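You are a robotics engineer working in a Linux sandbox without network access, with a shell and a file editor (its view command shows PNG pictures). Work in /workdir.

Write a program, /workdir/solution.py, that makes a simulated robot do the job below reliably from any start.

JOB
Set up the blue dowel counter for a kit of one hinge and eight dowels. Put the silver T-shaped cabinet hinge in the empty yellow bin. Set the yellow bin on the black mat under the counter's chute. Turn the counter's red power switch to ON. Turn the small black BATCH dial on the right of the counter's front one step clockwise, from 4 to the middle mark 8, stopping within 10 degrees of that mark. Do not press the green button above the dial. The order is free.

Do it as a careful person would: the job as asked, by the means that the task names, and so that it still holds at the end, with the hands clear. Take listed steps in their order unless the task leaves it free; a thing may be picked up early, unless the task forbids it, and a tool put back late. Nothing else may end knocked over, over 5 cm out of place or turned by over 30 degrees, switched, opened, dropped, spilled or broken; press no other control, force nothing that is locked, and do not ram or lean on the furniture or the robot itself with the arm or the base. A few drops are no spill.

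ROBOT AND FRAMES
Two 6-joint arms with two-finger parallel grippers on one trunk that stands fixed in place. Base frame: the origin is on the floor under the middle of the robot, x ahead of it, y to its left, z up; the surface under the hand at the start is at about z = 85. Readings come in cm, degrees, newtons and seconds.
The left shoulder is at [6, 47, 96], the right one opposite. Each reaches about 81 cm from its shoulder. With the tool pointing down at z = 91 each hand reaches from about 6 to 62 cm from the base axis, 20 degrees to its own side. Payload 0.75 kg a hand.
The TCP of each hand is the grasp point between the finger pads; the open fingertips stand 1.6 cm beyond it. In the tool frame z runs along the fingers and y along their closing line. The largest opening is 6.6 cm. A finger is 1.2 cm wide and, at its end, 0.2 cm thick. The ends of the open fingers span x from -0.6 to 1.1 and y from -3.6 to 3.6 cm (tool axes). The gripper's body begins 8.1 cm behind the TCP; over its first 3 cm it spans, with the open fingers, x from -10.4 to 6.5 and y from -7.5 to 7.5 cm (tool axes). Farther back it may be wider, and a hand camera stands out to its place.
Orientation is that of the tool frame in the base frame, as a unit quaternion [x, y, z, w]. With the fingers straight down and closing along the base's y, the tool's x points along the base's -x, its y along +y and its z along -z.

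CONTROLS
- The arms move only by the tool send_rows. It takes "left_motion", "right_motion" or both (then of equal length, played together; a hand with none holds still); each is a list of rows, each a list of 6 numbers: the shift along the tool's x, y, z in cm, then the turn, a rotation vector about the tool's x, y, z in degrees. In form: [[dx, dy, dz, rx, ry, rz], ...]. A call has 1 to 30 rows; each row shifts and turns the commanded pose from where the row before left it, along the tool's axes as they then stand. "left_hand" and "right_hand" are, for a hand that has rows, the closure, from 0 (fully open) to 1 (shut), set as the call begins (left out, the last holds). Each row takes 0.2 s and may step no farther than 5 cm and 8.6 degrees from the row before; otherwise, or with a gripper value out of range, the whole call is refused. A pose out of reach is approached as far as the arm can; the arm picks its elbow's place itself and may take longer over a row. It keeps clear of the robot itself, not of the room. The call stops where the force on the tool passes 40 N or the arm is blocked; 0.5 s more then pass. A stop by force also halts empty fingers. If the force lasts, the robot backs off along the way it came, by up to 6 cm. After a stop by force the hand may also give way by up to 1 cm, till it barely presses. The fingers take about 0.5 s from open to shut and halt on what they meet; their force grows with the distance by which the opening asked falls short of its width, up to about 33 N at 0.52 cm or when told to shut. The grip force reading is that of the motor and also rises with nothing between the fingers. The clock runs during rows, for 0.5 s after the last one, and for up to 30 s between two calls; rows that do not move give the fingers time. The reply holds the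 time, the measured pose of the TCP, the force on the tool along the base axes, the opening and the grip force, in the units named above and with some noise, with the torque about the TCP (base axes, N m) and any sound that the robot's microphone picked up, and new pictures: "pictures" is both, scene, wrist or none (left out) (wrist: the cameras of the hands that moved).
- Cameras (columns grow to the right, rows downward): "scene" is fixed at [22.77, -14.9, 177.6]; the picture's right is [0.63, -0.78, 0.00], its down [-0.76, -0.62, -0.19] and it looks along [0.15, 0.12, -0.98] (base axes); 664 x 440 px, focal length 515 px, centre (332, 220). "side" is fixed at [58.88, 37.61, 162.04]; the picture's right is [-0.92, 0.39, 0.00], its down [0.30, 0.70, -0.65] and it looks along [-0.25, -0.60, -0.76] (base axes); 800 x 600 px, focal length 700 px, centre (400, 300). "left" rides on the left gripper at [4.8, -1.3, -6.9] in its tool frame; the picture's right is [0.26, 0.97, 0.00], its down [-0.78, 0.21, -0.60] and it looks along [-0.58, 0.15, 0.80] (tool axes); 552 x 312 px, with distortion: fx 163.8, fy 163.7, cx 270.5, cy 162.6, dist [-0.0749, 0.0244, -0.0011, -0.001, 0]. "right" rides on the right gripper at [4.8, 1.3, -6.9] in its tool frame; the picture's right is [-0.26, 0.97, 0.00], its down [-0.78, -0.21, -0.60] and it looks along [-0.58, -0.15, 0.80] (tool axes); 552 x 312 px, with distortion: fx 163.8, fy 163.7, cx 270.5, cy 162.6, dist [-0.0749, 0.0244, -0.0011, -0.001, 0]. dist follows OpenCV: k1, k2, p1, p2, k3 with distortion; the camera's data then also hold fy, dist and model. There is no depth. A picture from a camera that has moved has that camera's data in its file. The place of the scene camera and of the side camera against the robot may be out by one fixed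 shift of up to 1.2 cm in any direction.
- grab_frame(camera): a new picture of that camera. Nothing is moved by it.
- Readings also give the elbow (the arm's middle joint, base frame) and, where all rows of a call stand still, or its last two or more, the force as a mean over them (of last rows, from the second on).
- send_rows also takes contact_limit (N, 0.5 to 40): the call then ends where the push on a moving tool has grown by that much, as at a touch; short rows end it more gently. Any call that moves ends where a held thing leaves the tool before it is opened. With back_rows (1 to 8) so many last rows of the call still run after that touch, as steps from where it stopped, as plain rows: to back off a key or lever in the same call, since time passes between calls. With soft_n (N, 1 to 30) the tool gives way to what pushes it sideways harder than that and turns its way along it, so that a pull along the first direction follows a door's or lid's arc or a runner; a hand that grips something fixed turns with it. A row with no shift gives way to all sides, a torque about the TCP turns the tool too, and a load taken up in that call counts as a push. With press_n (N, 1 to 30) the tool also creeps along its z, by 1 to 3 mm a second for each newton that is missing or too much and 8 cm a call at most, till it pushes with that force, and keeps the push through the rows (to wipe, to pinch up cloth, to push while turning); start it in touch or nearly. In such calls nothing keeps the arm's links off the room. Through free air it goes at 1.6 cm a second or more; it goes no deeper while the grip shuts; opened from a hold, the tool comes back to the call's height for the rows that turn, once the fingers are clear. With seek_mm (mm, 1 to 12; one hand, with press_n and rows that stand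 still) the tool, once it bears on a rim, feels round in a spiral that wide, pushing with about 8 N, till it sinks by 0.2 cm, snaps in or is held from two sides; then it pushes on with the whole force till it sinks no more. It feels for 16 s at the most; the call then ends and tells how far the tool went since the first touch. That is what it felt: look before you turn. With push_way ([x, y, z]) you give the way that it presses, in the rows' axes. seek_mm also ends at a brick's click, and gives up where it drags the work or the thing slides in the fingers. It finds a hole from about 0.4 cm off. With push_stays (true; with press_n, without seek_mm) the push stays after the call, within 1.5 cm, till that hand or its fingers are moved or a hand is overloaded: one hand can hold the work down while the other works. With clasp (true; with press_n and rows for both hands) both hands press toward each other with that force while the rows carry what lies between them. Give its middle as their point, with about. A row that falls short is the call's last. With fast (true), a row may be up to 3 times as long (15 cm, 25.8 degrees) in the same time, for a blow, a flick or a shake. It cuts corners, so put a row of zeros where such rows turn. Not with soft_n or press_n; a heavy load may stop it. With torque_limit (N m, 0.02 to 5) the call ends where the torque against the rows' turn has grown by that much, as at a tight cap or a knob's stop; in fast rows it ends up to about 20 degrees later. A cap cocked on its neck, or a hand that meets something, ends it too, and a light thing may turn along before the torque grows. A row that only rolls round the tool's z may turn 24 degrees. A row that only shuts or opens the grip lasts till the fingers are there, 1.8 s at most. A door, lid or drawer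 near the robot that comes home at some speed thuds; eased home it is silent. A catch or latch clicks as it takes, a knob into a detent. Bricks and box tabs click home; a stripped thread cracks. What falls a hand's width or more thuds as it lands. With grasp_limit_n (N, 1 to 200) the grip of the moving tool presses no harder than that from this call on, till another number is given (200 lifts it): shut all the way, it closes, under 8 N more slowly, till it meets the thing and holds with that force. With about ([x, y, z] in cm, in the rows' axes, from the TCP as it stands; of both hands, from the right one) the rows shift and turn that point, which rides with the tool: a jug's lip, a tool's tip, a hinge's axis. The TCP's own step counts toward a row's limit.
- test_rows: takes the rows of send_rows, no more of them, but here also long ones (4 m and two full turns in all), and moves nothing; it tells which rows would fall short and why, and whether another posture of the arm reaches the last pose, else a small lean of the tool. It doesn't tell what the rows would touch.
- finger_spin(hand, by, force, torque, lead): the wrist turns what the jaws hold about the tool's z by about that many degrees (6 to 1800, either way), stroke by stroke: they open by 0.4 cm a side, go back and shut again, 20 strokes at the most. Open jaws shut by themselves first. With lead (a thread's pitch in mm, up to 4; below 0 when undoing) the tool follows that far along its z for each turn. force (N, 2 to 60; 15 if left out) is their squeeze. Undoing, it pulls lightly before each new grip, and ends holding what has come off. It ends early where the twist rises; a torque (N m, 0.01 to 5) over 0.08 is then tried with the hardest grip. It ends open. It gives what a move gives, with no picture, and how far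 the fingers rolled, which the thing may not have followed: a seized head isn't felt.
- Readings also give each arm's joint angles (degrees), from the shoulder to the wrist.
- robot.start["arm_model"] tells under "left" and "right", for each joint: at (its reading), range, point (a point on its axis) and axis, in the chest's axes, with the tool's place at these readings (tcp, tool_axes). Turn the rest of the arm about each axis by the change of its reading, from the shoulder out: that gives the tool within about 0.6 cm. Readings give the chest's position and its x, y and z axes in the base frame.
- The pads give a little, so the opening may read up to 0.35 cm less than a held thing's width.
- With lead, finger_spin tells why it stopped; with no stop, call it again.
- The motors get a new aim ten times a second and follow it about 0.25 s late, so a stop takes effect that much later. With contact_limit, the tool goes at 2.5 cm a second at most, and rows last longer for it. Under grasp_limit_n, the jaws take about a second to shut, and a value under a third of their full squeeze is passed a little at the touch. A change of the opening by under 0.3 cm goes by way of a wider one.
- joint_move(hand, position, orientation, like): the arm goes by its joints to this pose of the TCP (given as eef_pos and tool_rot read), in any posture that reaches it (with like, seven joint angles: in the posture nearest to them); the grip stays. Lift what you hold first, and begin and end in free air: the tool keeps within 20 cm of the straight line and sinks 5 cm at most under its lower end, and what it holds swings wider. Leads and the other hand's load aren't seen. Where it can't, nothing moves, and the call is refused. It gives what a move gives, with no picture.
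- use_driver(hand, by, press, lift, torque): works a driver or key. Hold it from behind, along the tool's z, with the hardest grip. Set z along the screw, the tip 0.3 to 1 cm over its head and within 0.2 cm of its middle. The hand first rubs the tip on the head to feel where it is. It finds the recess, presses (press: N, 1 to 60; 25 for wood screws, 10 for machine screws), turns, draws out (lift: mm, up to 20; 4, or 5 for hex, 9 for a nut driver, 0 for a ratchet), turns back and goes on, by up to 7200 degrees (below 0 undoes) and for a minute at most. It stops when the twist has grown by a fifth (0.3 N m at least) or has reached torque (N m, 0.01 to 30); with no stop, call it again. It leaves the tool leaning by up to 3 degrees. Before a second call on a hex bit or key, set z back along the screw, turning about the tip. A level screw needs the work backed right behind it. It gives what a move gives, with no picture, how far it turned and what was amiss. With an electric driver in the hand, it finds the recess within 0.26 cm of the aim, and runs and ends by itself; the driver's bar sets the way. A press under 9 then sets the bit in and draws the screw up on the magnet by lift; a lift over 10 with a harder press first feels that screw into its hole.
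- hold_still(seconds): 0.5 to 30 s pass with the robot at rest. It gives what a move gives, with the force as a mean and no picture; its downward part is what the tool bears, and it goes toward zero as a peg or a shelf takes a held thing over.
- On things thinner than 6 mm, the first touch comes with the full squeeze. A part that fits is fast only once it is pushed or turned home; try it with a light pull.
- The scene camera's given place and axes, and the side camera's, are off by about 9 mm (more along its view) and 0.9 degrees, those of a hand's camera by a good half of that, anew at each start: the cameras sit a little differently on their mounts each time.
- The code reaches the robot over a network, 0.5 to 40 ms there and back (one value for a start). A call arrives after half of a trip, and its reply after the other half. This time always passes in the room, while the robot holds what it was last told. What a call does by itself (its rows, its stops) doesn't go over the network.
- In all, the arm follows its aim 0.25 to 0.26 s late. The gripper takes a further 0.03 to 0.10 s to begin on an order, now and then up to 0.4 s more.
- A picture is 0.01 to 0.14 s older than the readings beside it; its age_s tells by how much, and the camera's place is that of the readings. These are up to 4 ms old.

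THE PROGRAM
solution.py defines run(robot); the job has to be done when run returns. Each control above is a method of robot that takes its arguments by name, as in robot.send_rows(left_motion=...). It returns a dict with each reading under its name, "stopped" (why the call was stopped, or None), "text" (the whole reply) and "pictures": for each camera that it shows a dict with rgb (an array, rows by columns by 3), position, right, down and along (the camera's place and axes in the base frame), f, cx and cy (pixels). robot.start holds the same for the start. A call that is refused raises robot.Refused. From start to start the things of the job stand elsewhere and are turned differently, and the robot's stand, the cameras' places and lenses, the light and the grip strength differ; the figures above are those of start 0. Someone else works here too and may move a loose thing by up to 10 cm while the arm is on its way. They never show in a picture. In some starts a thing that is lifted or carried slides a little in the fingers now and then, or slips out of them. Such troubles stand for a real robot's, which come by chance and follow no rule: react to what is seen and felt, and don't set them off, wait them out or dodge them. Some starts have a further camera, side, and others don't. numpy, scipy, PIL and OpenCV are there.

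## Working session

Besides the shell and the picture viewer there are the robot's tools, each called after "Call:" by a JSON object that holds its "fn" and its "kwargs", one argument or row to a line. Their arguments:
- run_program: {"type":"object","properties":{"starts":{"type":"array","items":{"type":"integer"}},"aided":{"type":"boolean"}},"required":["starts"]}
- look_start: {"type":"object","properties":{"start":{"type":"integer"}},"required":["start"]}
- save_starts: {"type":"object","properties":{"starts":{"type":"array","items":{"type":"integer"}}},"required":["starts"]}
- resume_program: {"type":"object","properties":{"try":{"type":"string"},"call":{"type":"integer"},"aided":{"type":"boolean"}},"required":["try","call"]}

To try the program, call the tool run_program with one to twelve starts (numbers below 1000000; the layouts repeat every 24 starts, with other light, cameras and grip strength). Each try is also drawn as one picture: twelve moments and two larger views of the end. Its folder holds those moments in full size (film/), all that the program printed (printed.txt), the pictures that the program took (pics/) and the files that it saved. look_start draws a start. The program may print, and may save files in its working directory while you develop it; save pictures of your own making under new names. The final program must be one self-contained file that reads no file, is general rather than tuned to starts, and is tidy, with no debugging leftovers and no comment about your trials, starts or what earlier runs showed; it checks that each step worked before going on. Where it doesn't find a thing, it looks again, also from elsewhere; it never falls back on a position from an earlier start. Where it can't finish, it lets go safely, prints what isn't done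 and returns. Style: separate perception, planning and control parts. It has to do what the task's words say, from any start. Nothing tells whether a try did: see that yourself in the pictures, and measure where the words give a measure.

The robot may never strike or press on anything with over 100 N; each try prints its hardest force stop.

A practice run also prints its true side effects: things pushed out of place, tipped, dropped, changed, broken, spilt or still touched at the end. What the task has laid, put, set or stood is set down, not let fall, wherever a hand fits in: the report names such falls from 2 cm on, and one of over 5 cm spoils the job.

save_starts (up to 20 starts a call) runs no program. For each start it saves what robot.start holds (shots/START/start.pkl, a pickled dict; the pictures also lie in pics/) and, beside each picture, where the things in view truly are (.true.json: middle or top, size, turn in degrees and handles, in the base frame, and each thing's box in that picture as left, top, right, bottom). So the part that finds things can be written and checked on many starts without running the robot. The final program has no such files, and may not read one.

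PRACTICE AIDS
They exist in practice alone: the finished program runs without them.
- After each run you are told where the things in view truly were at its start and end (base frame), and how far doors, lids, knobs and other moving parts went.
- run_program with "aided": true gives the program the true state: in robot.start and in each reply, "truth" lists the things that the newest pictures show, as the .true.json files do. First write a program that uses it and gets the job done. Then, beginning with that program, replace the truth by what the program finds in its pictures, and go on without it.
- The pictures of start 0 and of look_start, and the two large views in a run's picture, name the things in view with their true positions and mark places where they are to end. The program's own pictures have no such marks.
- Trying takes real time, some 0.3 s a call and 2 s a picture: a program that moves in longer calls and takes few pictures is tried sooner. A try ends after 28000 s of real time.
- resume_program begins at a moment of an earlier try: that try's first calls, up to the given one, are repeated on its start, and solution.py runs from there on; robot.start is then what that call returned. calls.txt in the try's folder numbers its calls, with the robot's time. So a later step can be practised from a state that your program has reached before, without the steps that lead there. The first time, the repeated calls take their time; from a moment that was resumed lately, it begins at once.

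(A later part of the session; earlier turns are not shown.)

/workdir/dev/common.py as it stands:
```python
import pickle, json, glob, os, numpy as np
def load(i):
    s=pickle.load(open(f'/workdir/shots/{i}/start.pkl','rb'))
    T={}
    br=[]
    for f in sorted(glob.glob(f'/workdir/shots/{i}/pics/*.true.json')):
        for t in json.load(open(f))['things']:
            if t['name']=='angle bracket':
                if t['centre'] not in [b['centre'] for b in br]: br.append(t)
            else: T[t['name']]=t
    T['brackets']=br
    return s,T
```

View /workdir/dev/m0.jpg

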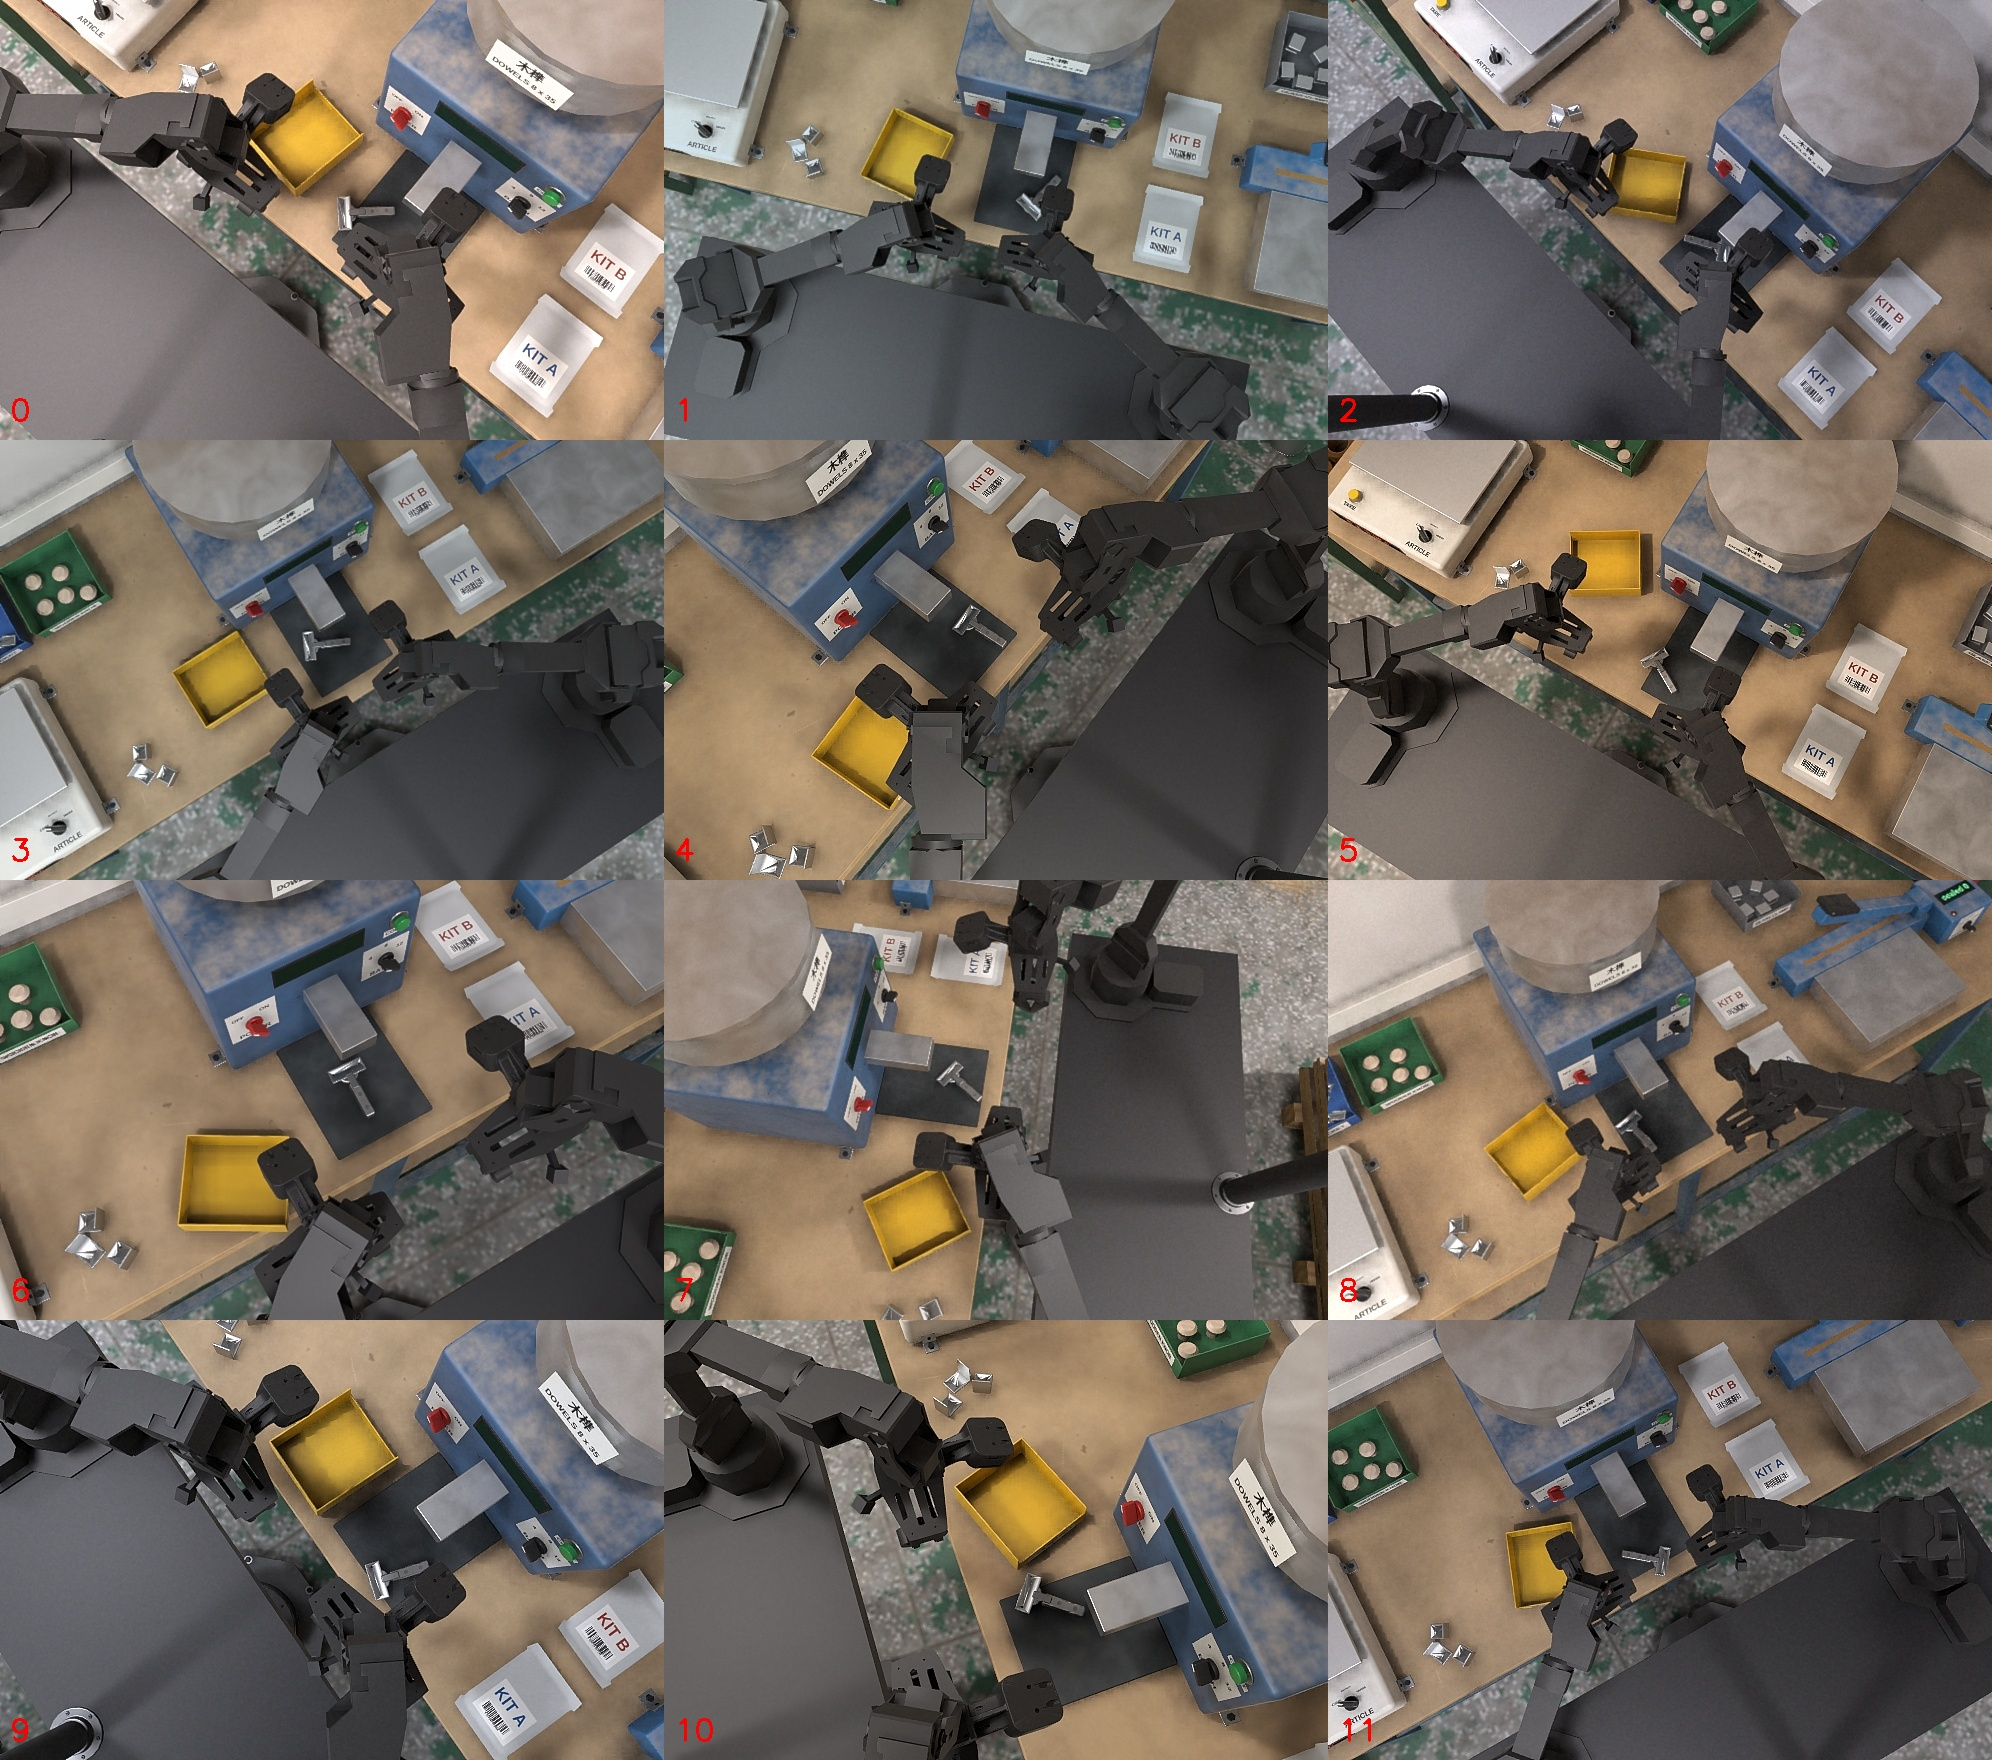

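View /workdir/dev/m1.jpg

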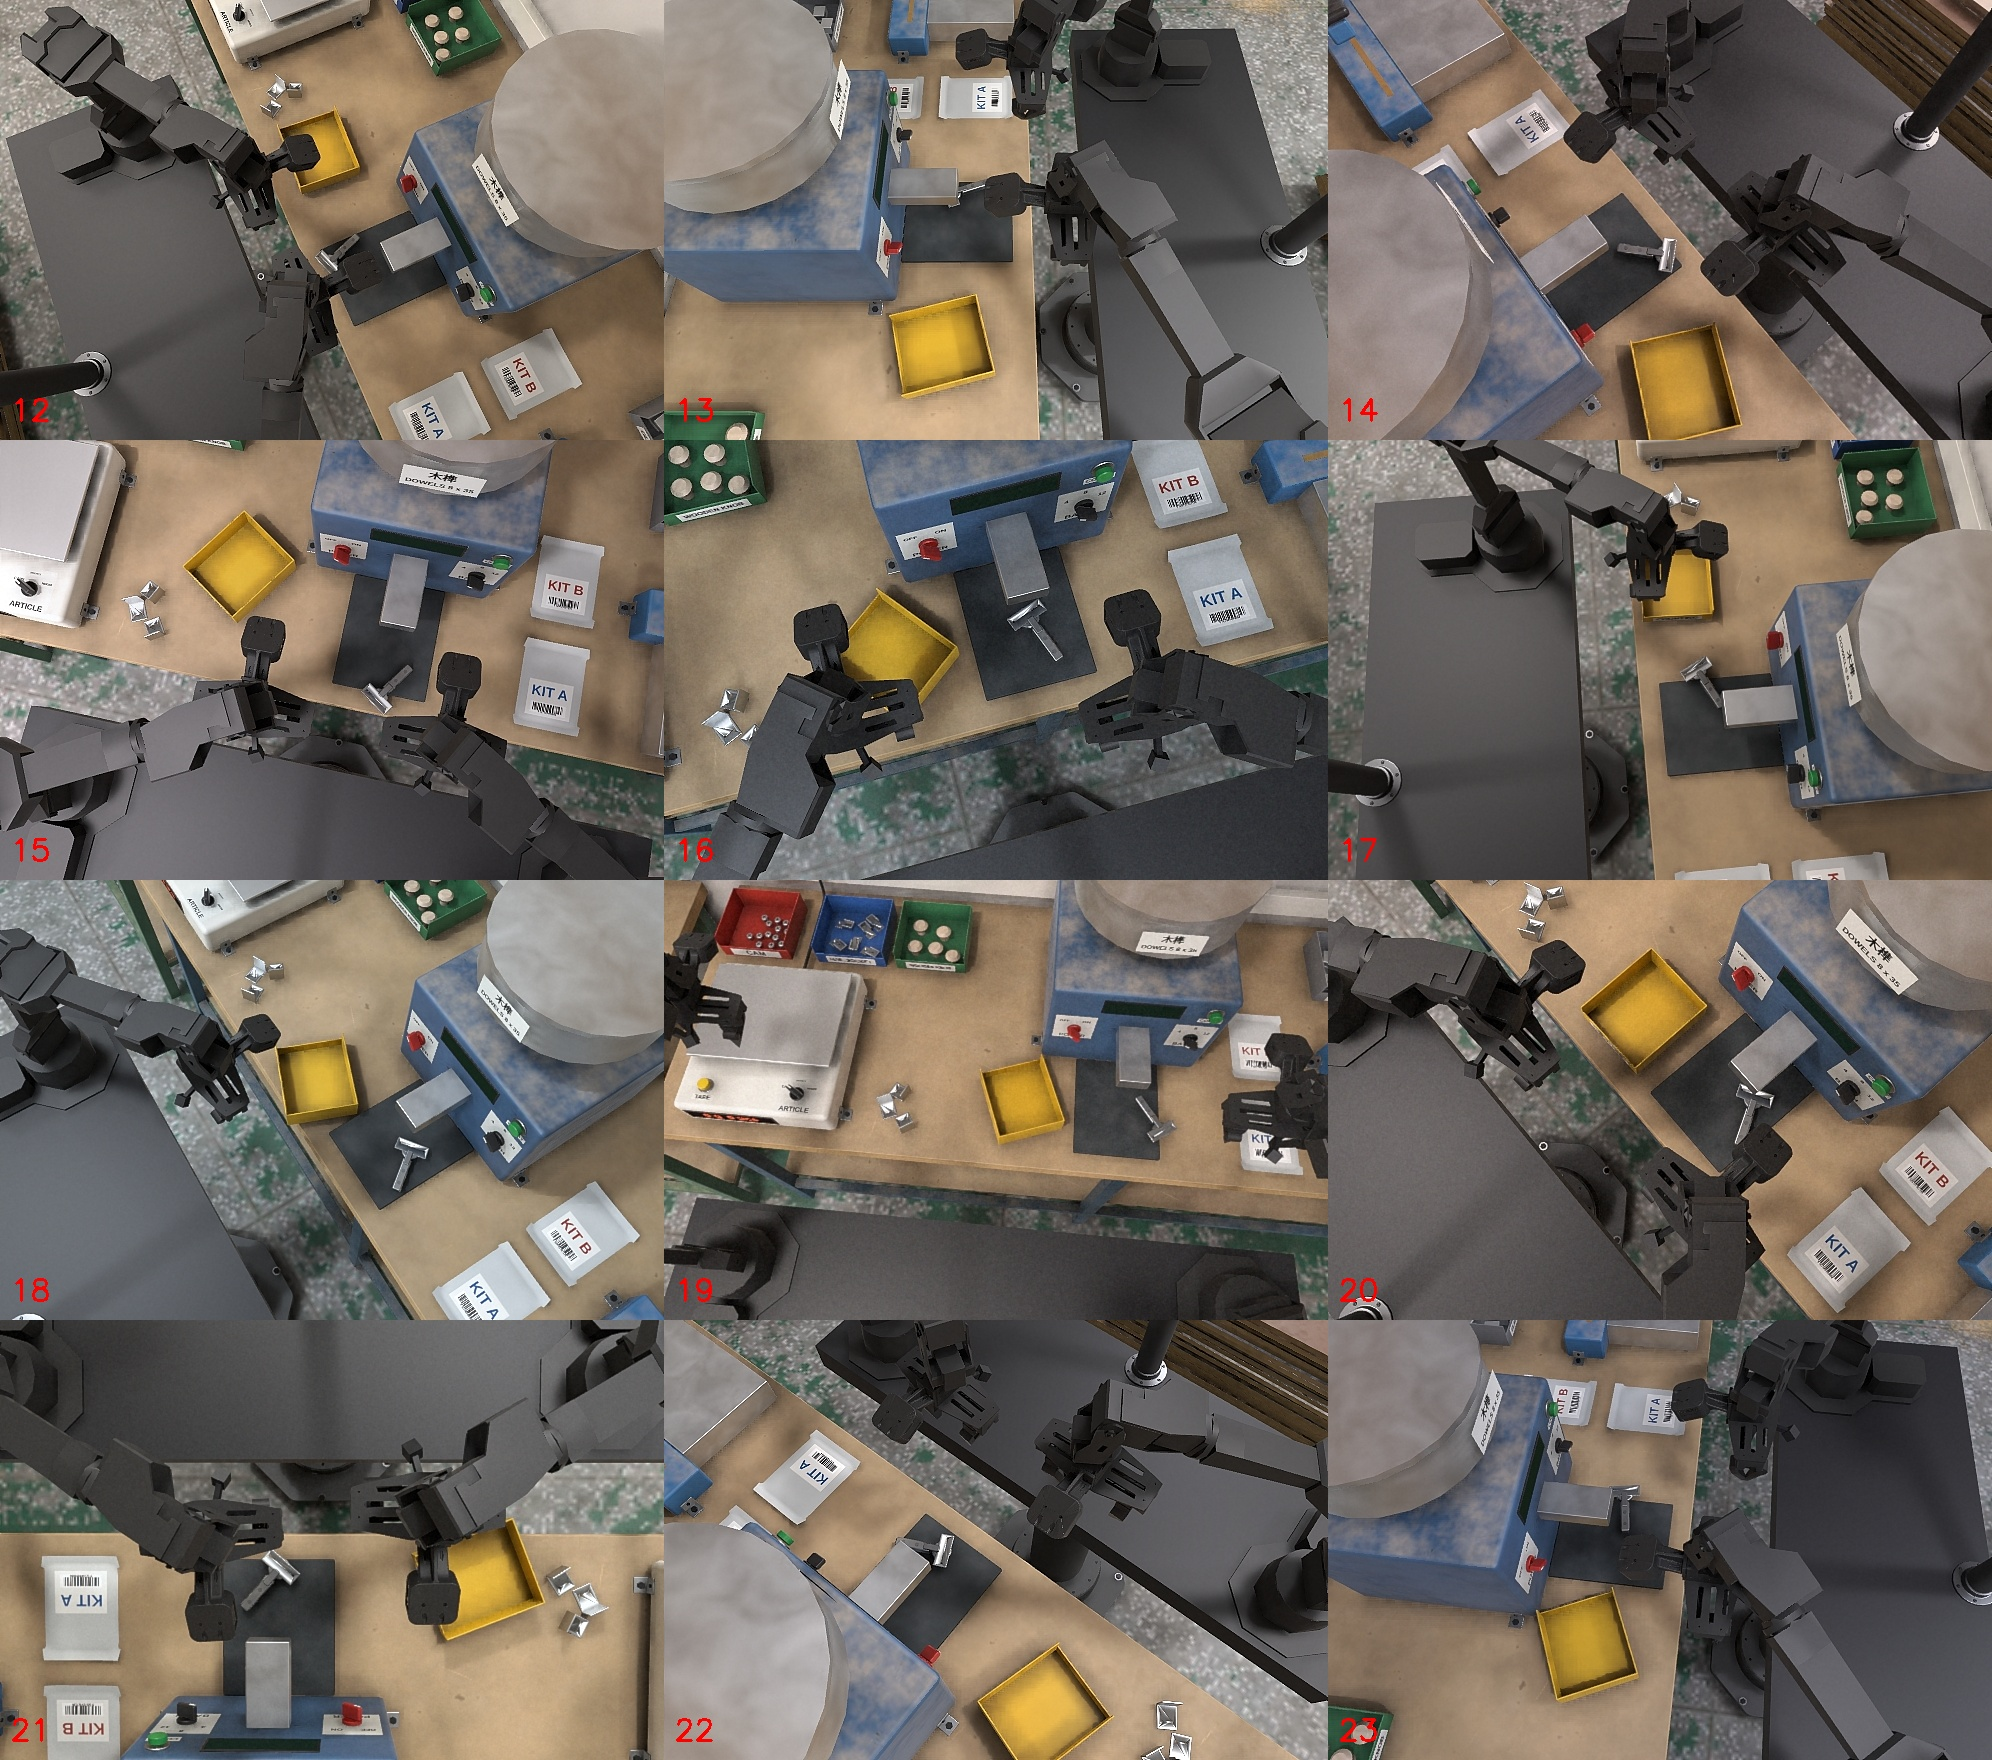

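```bash
cd /workdir && ls . dev && cd dev && python3 -c "
from common import *
import cv2
ims=[]
for i in range(12):
    s,T=load(i)
    p=s['pictures']['side']
    print(i,p['position'],p['along'],p['f'],p['rgb'].shape, [ (c,s['pictures'][c]['f'],s['pictures'][c]['rgb'].shape,s['pictures'][c].get('dist')) for c in ('left','right','scene')])
    im=cv2.resize(p['rgb'],(664,498)).copy()
    cv2.putText(im,str(i),(10,420),0,1,(255,0,0),2)
    ims.append(im)
M=np.vstack([np.hstack(ims[r*3:r*3+3]) for r in range(4)])
cv2.imwrite(f'm0.jpg',M[:,:,::-1])
"
```

```text
.:
dev
pics
shots
start0

dev:
common.py
m0.jpg
m1.jpg
0 [ 58.88  37.61 162.04] [-0.2525 -0.5968 -0.7616] 699.8 (600, 800, 3) [('left', 163.8, (312, 552, 3), array([-0.0749,  0.0244, -0.0011, -0.001 ,  0.    ])), ('right', 163.8, (312, 552, 3), array([-0.0749,  0.0244, -0.0011, -0.001 ,  0.    ])), ('scene', 515.4, (440, 664, 3), None)]
1 [ 32.49 -40.92 163.45] [ 0.0489  0.6255 -0.7787] 758.7 (600, 800, 3) [('left', 163.8, (312, 552, 3), array([-0.0749,  0.0244, -0.0011, -0.001 ,  0.    ])), ('right', 163.8, (312, 552, 3), array([-0.0749,  0.0244, -0.0011, -0.001 ,  0.    ])), ('scene', 604.4, (440, 664, 3), None)]
2 [ 50.78  57.46 191.02] [-0.1562 -0.6079 -0.7785] 824.2 (600, 800, 3) [('left', 163.8, (312, 552, 3), array([-0.0749,  0.0244, -0.0011, -0.001 ,  0.    ])), ('right', 163.8, (312, 552, 3), array([-0.0749,  0.0244, -0.0011, -0.001 ,  0.    ])), ('scene', 604.4, (440, 664, 3), None)]
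3 [ 45.87  58.08 157.59] [-0.1401 -0.6932 -0.707 ] 661.2 (600, 800, 3) [('left', 163.8, (312, 552, 3), array([-0.0749,  0.0244, -0.0011, -0.001 ,  0.    ])), ('right', 163.8, (312, 552, 3), array([-0.0749,  0.0244, -0.0011, -0.001 ,  0.    ])), ('scene', 604.4, (440, 664, 3), None)]
4 [ 65.68  74.62 189.08] [-0.2539 -0.6044 -0.7551] 824.2 (600, 800, 3) [('left', 163.8, (312, 552, 3), array([-0.0749,  0.0244, -0.0011, -0.001 ,  0.    ])), ('right', 163.8, (312, 552, 3), array([-0.0749,  0.0244, -0.0011, -0.001 ,  0.    ])), ('scene', 509.0, (440, 664, 3), None)]
5 [ 24.16  69.66 154.57] [ 0.1697 -0.754  -0.6346] 669.8 (600, 800, 3) [('left', 163.8, (312, 552, 3), array([-0.0749,  0.0244, -0.0011, -0.001 ,  0.    ])), ('right', 163.8, (312, 552, 3), array([-0.0749,  0.0244, -0.0011, -0.001 ,  0.    ])), ('scene', 604.4, (440, 664, 3), None)]
6 [ 30.92  93.23 159.56] [ 0.1005 -0.8612 -0.4982] 824.2 (600, 800, 3) [('left', 163.8, (312, 552, 3), array([-0.0749,  0.0244, -0.0011, -0.001 ,  0.    ])), ('right', 163.8, (312, 552, 3), array([-0.0749,  0.0244, -0.0011, -0.001 ,  0.    ])), ('scene', 599.0, (440, 664, 3), None)]
7 [ 47.16  98.95 219.84] [-0.0844 -0.6567 -0.7494] 824.2 (600, 800, 3) [('left', 163.8, (312, 552, 3), array([-0.0749,  0.0244, -0.0011, -0.001 ,  0.    ])), ('right', 163.8, (312, 552, 3), array([-0.0749,  0.0244, -0.0011, -0.001 ,  0.    ])), ('scene', 461.3, (440, 664, 3), None)]
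8 [ 62.04  74.87 142.43] [-0.2503 -0.8155 -0.5219] 697.7 (600, 800, 3) [('left', 163.8, (312, 552, 3), array([-0.0749,  0.0244, -0.0011, -0.001 ,  0.    ])), ('right', 163.8, (312, 552, 3), array([-0.0749,  0.0244, -0.0011, -0.001 ,  0.    ])), ('scene', 604.4, (440, 664, 3), None)]
9 [ 18.77  62.98 142.99] [ 0.2077 -0.8275 -0.5217] 738.7 (600, 800, 3) [('left', 163.8, (312, 552, 3), array([-0.0749,  0.0244, -0.0011, -0.001 ,  0.    ])), ('right', 163.8, (312, 552, 3), array([-0.0749,  0.0244, -0.0011, -0.001 ,  0.    ])), ('scene', 546.8, (440, 664, 3), None)]
10 [ 33.27  71.01 147.52] [ 0.0726 -0.808  -0.5847] 678.3 (600, 800, 3) [('left', 163.8, (312, 552, 3), array([-0.0749,  0.0244, -0.0011, -0.001 ,  0.    ])), ('right', 163.8, (312, 552, 3), array([-0.0749,  0.0244, -0.0011, -0.001 ,  0.    ])), ('scene', 604.4, (440, 664, 3), None)]
11 [ 45.34  55.96 163.89] [-0.0923 -0.5996 -0.7949] 653.9 (600, 800, 3) [('left', 163.8, (312, 552, 3), array([-0.0749,  0.0244, -0.0011, -0.001 ,  0.    ])), ('right', 163.8, (312, 552, 3), array([-0.0749,  0.0244, -0.0011, -0.001 ,  0.    ])), ('scene', 604.4, (440, 664, 3), None)]
```

View /workdir/dev/m0.jpg

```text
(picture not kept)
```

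```bash
cd /workdir/dev && cat >> common.py <<'E'
import cv2
def proj(p,X):
    X=np.atleast_2d(np.array(X,float))-np.array(p['position'])
    x=X@np.array(p['right']);y=X@np.array(p['down']);z=X@np.array(p['along'])
    x=x/z;y=y/z
    if p.get('dist') is not None:
        k1,k2,p1,p2,k3=p['dist'];r2=x*x+y*y
        g=1+k1*r2+k2*r2*r2+k3*r2**3
        x,y=x*g+2*p1*x*y+p2*(r2+2*x*x),y*g+p1*(r2+2*y*y)+2*p2*x*y
    return np.stack([p['cx']+p['f']*x,p['cy']+p.get('fy',p['f'])*y],1)
def crop(p,X,r,S=400):
    u,v=proj(p,X)[0]
    d=np.linalg.norm(np.array(X)-p['position'])
    h=r*p['f']/d
    M=np.array([[2*h/S,0,u-h],[0,2*h/S,v-h]])
    return cv2.warpAffine(p['rgb'],M,(S,S),flags=cv2.INTER_CUBIC|cv2.WARP_INVERSE_MAP)
def mont(ims,n,fn):
    ims=list(ims)
    while len(ims)%n: ims.append(np.zeros_like(ims[0]))
    M=np.vstack([np.hstack(ims[r:r+n]) for r in range(0,len(ims),n)])
    cv2.imwrite(fn,M[:,:,::-1])
E
python3 -c "
from common import *
ims=[]
for i,c in [(1,'side'),(9,'side'),(11,'side'),(16,'scene')]:
    s,T=load(i)
    p=s['pictures'][c]
    ims+= [crop(p,T['dowel counter power switch']['centre'],5,360),crop(p,T['dowel counter batch dial']['centre'],6,360),crop(p,T['cup hinge cup']['pivot'],8,360),crop(p,T['counting bin']['centre'],12,360)]
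mont(ims,4,'m0.jpg')
"
```

```text
(no output)
```

View /workdir/dev/m0.jpg

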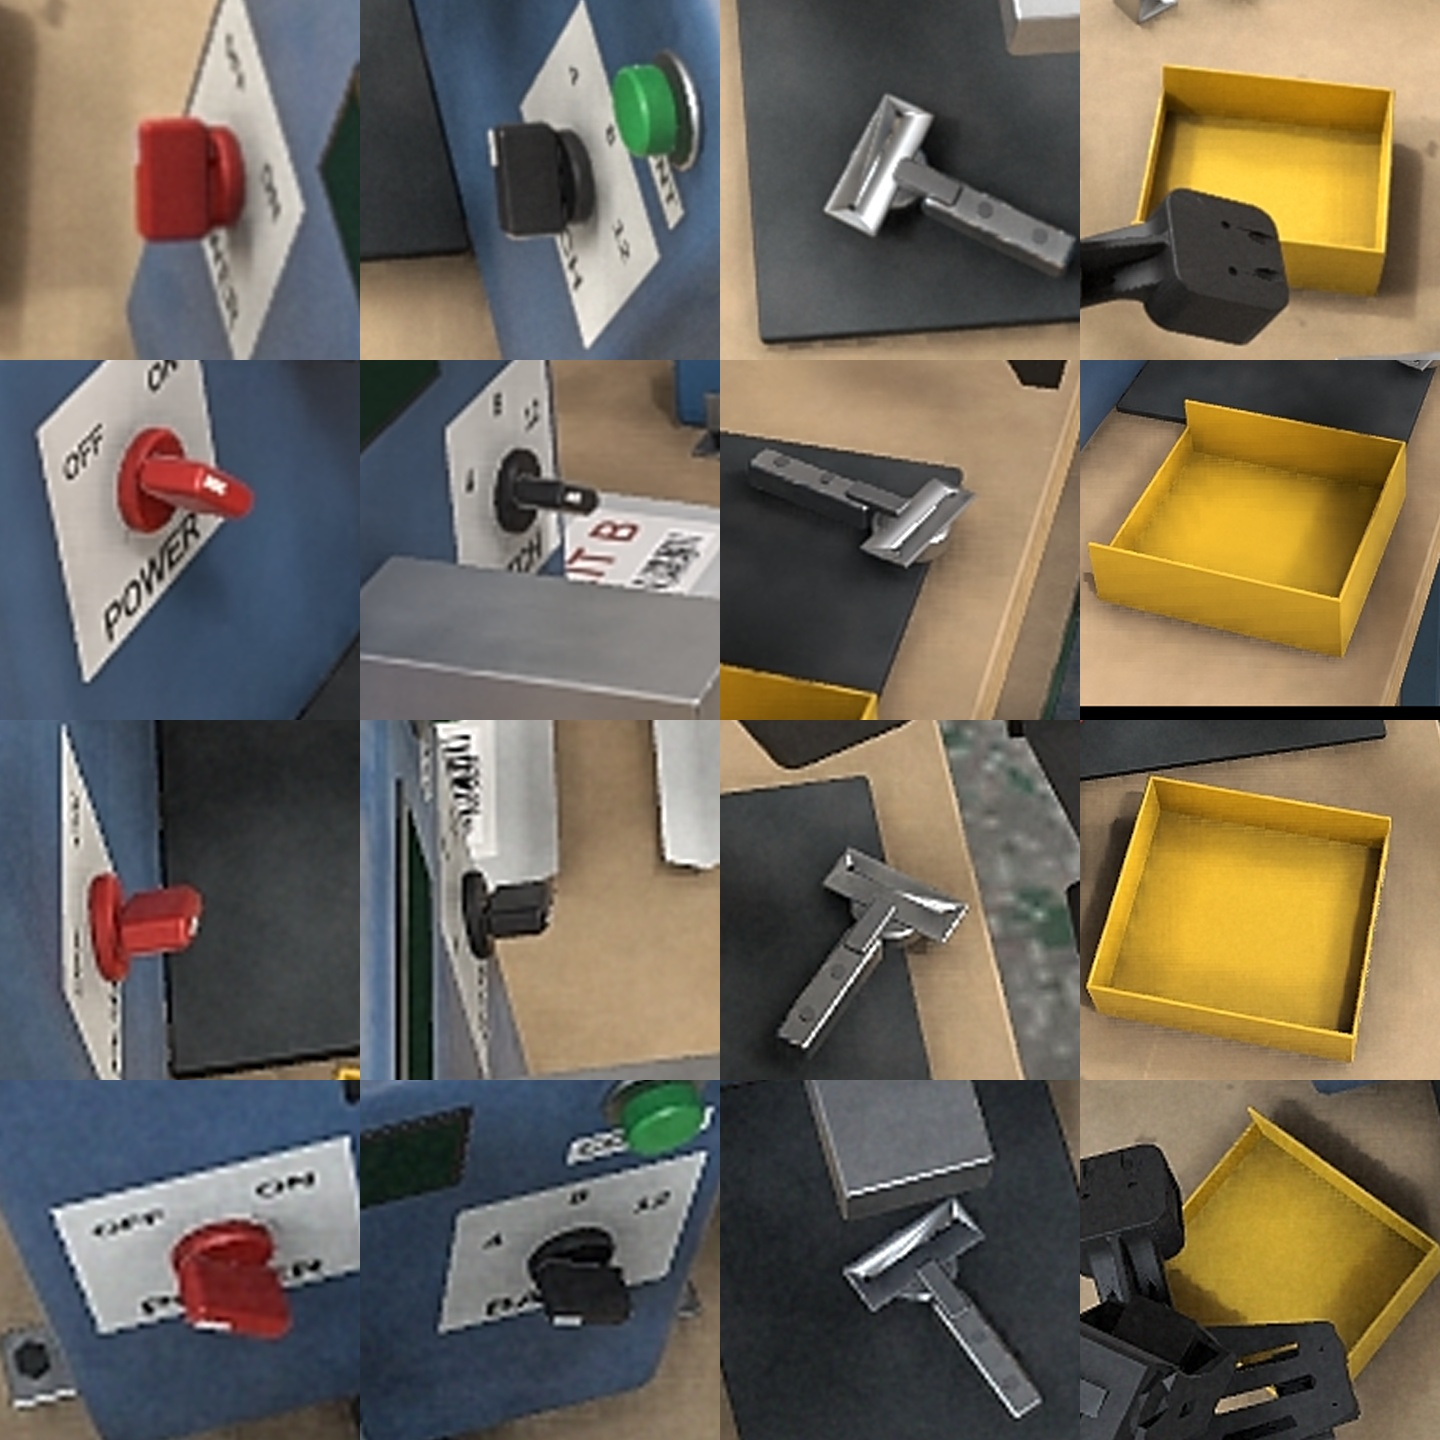

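```bash
cd /workdir/dev && cat >> common.py <<'E'
def rect(p,O,U,V,nu,nv,res):
    """pixel (i,j) -> O + j*res*U + i*res*V"""
    j,i=np.meshgrid(np.arange(nu),np.arange(nv))
    X=np.array(O)+j[...,None]*res*np.array(U)+i[...,None]*res*np.array(V)
    uv=proj(p,X.reshape(-1,3)).reshape(nv,nu,2).astype(np.float32)
    return cv2.remap(p['rgb'],uv[...,0],uv[...,1],cv2.INTER_CUBIC)
E
python3 -c "
from common import *
for i in range(6):
  s,T=load(i)
  for c in ('scene','side'):
    p=s['pictures'][c]
    tt=json.load(open(f'../shots/{i}/pics/000_{c}.true.json'))['things']
    for t in tt:
        if 'box' in t and 'centre' in t and t['name'].startswith('dowel'):
            b=t['box']; print(i,c,t['name'][14:],np.round(proj(p,t['centre'])[0]-[(b[0]+b[2])/2,(b[1]+b[3])/2],1))
ims=[]
for i,c in [(6,'scene'),(16,'scene'),(19,'scene'),(9,'side')]:
    s,T=load(i);p=s['pictures'][c]
    m=T['dowel counter mat']['top']
    im=rect(p,[m[0]+11,m[1]+20,120],[0,-1,0],[0,0,-1],800,760,0.05).copy()
    for k in range(0,800,100): cv2.line(im,(k,0),(k,760),(255,255,0),1); cv2.line(im,(0,k),(800,k),(255,255,0),1)
    ims.append(im)
mont(ims,2,'m0.jpg')
"
```

```text
0 scene power switch [-0.   3.1]
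0 scene batch dial [-1.7  0.8]
0 scene count button [-2.1  2.7]
0 side power switch [-3.9 -7.7]
0 side batch dial [-2.3 -3.4]
0 side count button [ 1.2 -4.8]
1 scene power switch [ 7.2 -1.3]
1 scene batch dial [7.7 0.9]
1 scene count button [7.2 2.6]
1 side power switch [-2.9 -0.5]
1 side batch dial [-1.  -0.3]
1 side count button [-2.4 -0.7]
2 scene power switch [  3.6 -10.9]
2 scene batch dial [ 4.8 -9.8]
2 scene count button [ 5.3 -9.2]
2 side power switch [-2.4 -9.2]
2 side batch dial [-2.  -7.7]
2 side count button [-1.3 -6.1]
3 scene power switch [-2.5 -2.8]
3 scene batch dial [-2.7 -2.9]
3 scene count button [-2.2 -2.7]
3 side power switch [-2.6 -0.5]
3 side batch dial [-1.6 -1. ]
3 side count button [-0.8 -1.6]
4 scene power switch [10.3  6.5]
4 scene batch dial [9.6 7. ]
4 scene count button [11.1  7.1]
4 side power switch [-3.4 -6.2]
4 side batch dial [-5.4 -4.8]
4 side count button [-3.  -5.1]
5 scene power switch [-0.6  8.8]
5 scene batch dial [-0.4  9. ]
5 scene count button [-0.8 10.4]
5 side power switch [-3.7  8.1]
5 side batch dial [-4.4  6. ]
5 side count button [-3.5  5.7]
```

View /workdir/dev/m0.jpg

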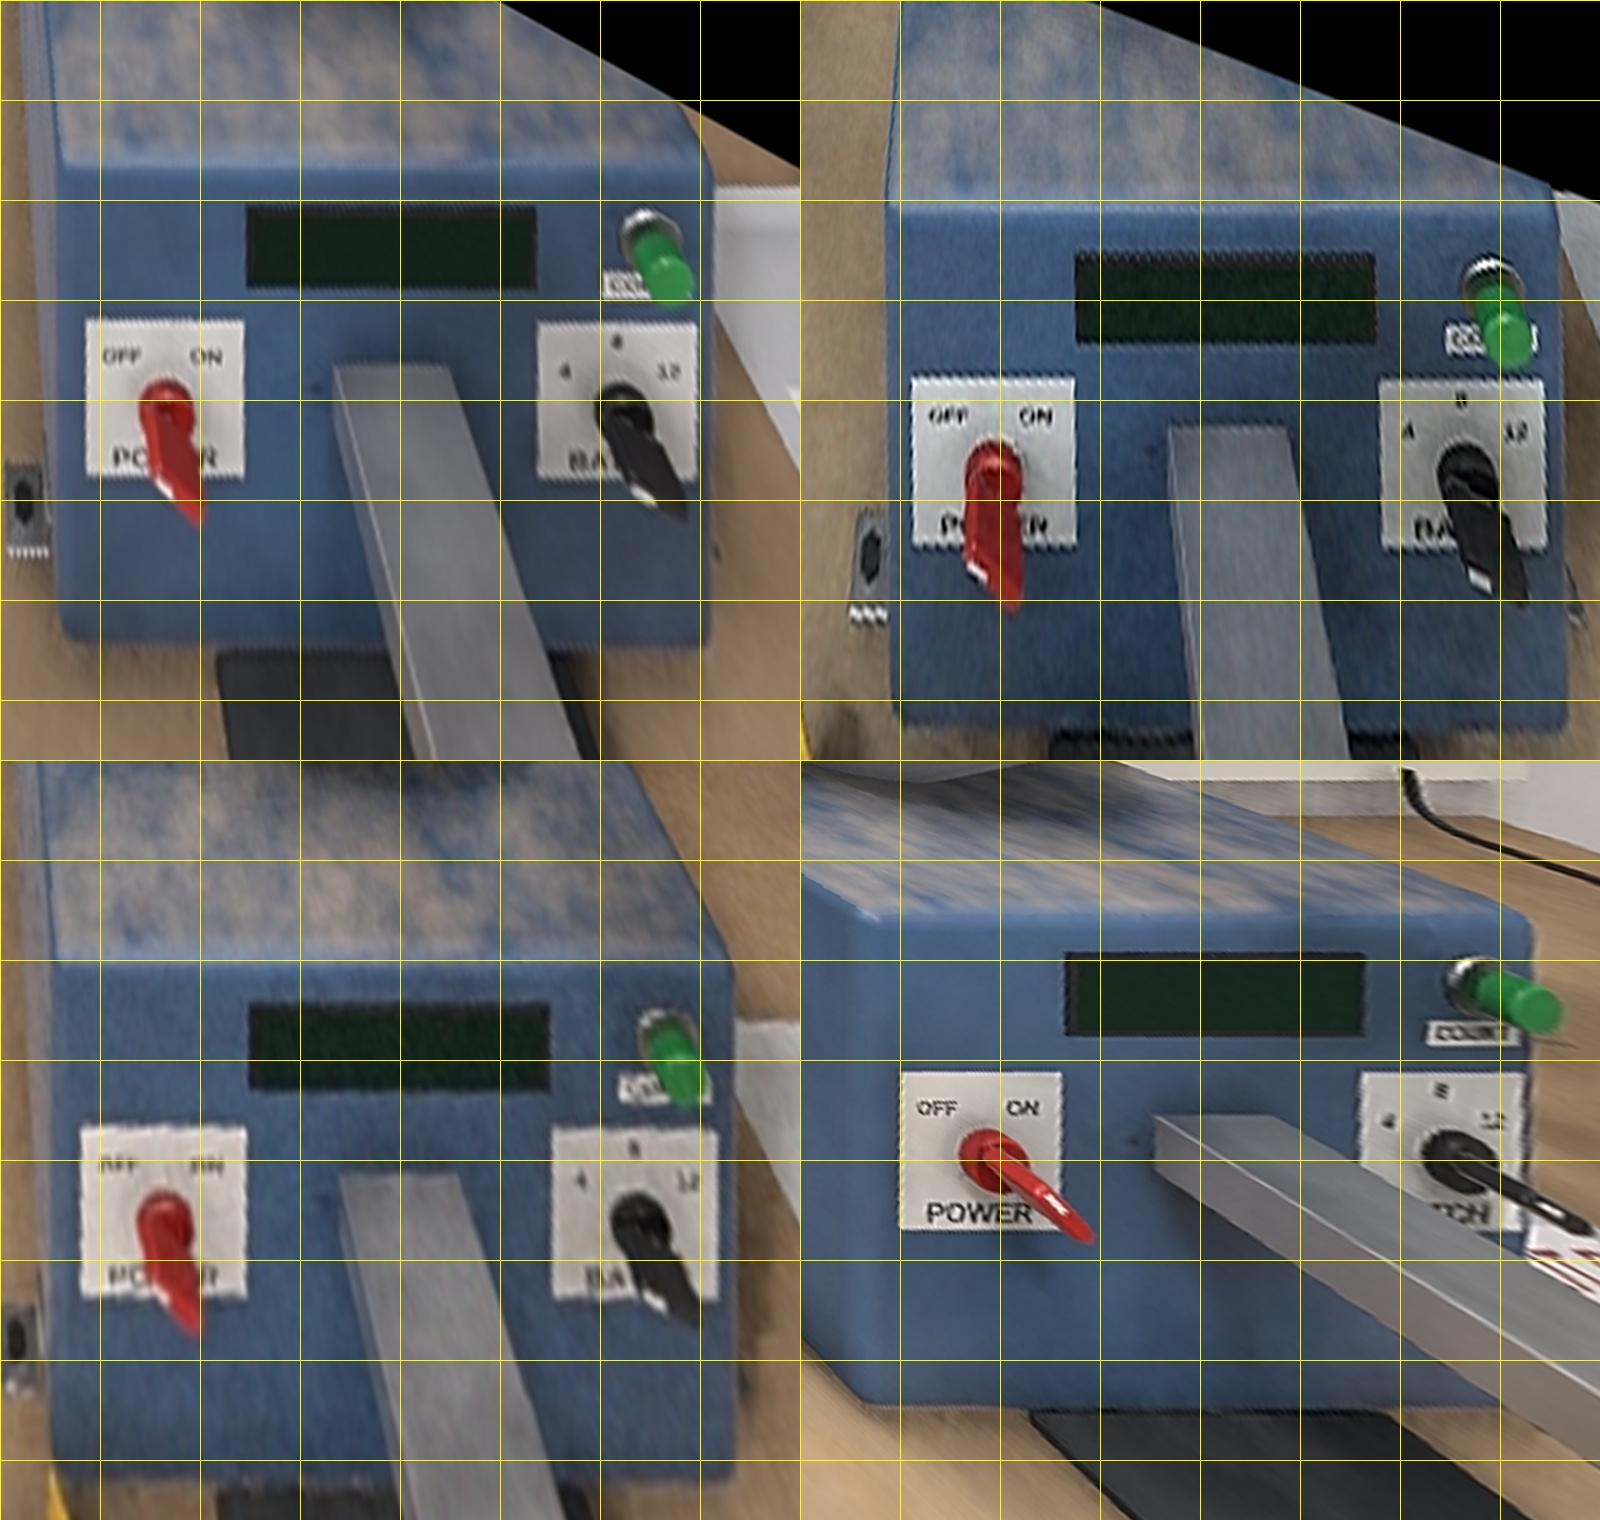

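```bash
cd /workdir/dev && cat > kin0.py <<'E'
import numpy as np, pickle
from scipy.spatial.transform import Rotation as Rot
def Rz(a): return Rot.from_euler('z',a,degrees=True).as_matrix()
def Ry(a): return Rot.from_euler('y',a,degrees=True).as_matrix()
def Rx(a): return Rot.from_euler('x',a,degrees=True).as_matrix()
L1,L2,L3,OFF=30.59,30.0,20.0,11.25
def fk(side,q):
    s=-1 if side=='left' else 1
    sh=np.array([6,-47*s,96.])
    A=Rz(s*q[0]); e=sh+A@Ry(q[1]+OFF)@[0,0,L1]; B=A@Ry(q[1]+q[3]); w=e+B@[0,0,L2]
    R=B@Rz(s*q[4])@Ry(q[5])@Rz(s*q[6])
    return w+R@[0,0,L3],R
def ik(side,p,R,flip):
    s=-1 if side=='left' else 1
    sh=np.array([6,-47*s,96.]); w=np.array(p)-R[:,2]*L3-sh
    az=np.degrees(np.arctan2(w[1],w[0])); r=np.hypot(w[0],w[1]); d=np.linalg.norm(w)
    th=np.degrees(np.arctan2(r,w[2])); a=np.degrees(np.arccos((L1*L1+d*d-L2*L2)/(2*L1*d))); b=np.degrees(np.arccos((L2*L2+d*d-L1*L1)/(2*L2*d)))
    q2=th-a-OFF; q4=th+b-q2
    M=(Rz(az)@Ry(th+b)).T@R
    f=-1 if flip else 1
    q6=f*np.degrees(np.arccos(M[2,2])); q5=np.degrees(np.arctan2(f*M[1,2],f*M[0,2])); q7=np.degrees(np.arctan2(f*M[2,1],-f*M[2,0]))
    return np.array([s*az,q2,0,q4,s*q5,q6,s*q7])
class X:
    def __init__(s,robot):
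        s.r=robot; s.last=robot.start; s.log=[]; s.cmd={h:s.pose(h) for h in('left','right')}
    def pose(s,h): return np.array(s.last[h+'_eef_pos']),Rot.from_quat(s.last[h+'_tool_rot']).as_matrix()
    def rep(s,tag,h,r):
        s.last=r; p,R=s.pose(h); cp,cR=s.cmd[h]
        print(len(s.log),tag,h,'t',r['t'],'cmd',cp.round(2),'err',(p-cp).round(2),Rot.from_matrix(R@cR.T).as_rotvec(degrees=True).round(1),'F',r[h+'_force'],'M',r[h+'_moment'],'gap',r[h+'_finger_gap'],r[h+'_grip_force'],'q',r[h+'_joint angles'],r['stopped'],{k:v for k,v in r.items() if not k.startswith(('left','right','chest')) and k not in('t','text','pictures','stopped','truth')})
        s.log.append(dict(tag=tag,h=h,cmd=s.cmd[h],reply=r))
    def jm(s,h,p,R,flip=False):
        q=ik(h,p,R,flip); print('  want q',q.round(1))
        r=s.r.joint_move(hand=h,position=[float(v) for v in p],orientation=Rot.from_matrix(R).as_quat().tolist(),like=q.tolist())
        s.cmd[h]=(np.array(p,float),R); s.rep('jm',h,r); return r
    def mv(s,h,p,R,step=2.0,ang=6,tag='mv',**kw):
        p0,R0=s.cmd[h]; p=np.array(p,float); rv=Rot.from_matrix(R0.T@R).as_rotvec(degrees=True)
        n=max(1,int(np.ceil(max(np.linalg.norm(p-p0)/step,np.linalg.norm(rv)/ang))))
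        rows=[]; 
        for i in range(n):
            Ri=R0@Rot.from_rotvec(rv*i/n,degrees=True).as_matrix()
            rows.append([*(Ri.T@(p-p0)/n).tolist(),*(rv/n).tolist()])
        if 'grip' in kw: kw[h+'_hand']=kw.pop('grip')
        r=s.r.send_rows(**{h+'_motion':rows},**kw); s.cmd[h]=(p,R); s.rep(tag,h,r); return r
    def pic(s,c):
        r=s.r.grab_frame(camera=c); print(len(s.log),'pic',c,list(r.keys())[:40] if len(s.log)<4 else ''); s.log.append(dict(tag='pic',h=c,reply=r,last={k:v for k,v in s.last.items() if k!='pictures'})); return r
    def save(s): pickle.dump(s.log,open('log.pkl','wb'))
E
cat kin0.py > ../solution.py; cat >> ../solution.py <<'E'
def run(robot):
    x=X(robot)
    try:
        print(type(robot.start['truth']))
        tr=robot.start['truth']; tr=tr['things'] if isinstance(tr,dict) else tr
        T={t['name']:t for t in tr}
        D=Ry(180)
        r=x.jm('left',[24,50,115],D); print(r['text'])
        x.mv('left',*x.cmd['left']); x.mv('left',*x.cmd['left']); x.mv('left',*x.cmd['left'])
        x.jm('right',[24,-50,115],D)
        r=x.pic('scene'); print(r['text'])
        for h,name,a0,turn in (('left','dowel counter power switch',-45,90),('right','dowel counter batch dial',-60,60)):
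            k=np.array(T[name]['pivot']); F=Ry(90)
            x.jm(h,k+[-20,0,6],F,True); x.pic(h)
            x.mv(h,k+[-12,0,0],F); x.pic(h)
            x.mv(h,k+[-12,0,0],Rx(a0)@F); x.pic(h); x.pic('side'); x.pic('scene')
            x.mv(h,k+[-7,0,0],Rx(a0)@F); x.pic(h)
            x.mv(h,k+[-7,0,0],Rx(a0)@F,grip=0.5); x.pic(h)
            r=x.mv(h,k+[-7,0,0],Rx(a0)@F,grip=1); x.pic(h); print(r['text'])
            x.mv(h,k+[-7,0,0],F,grip=0); x.pic(h); x.pic('side'); x.pic('scene')
            x.mv(h,k+[-20,0,6],F)
            x.jm(h,[24,50 if h=='left' else -50,115],D)
    finally: x.save()
E
```

```text
(no output)
```

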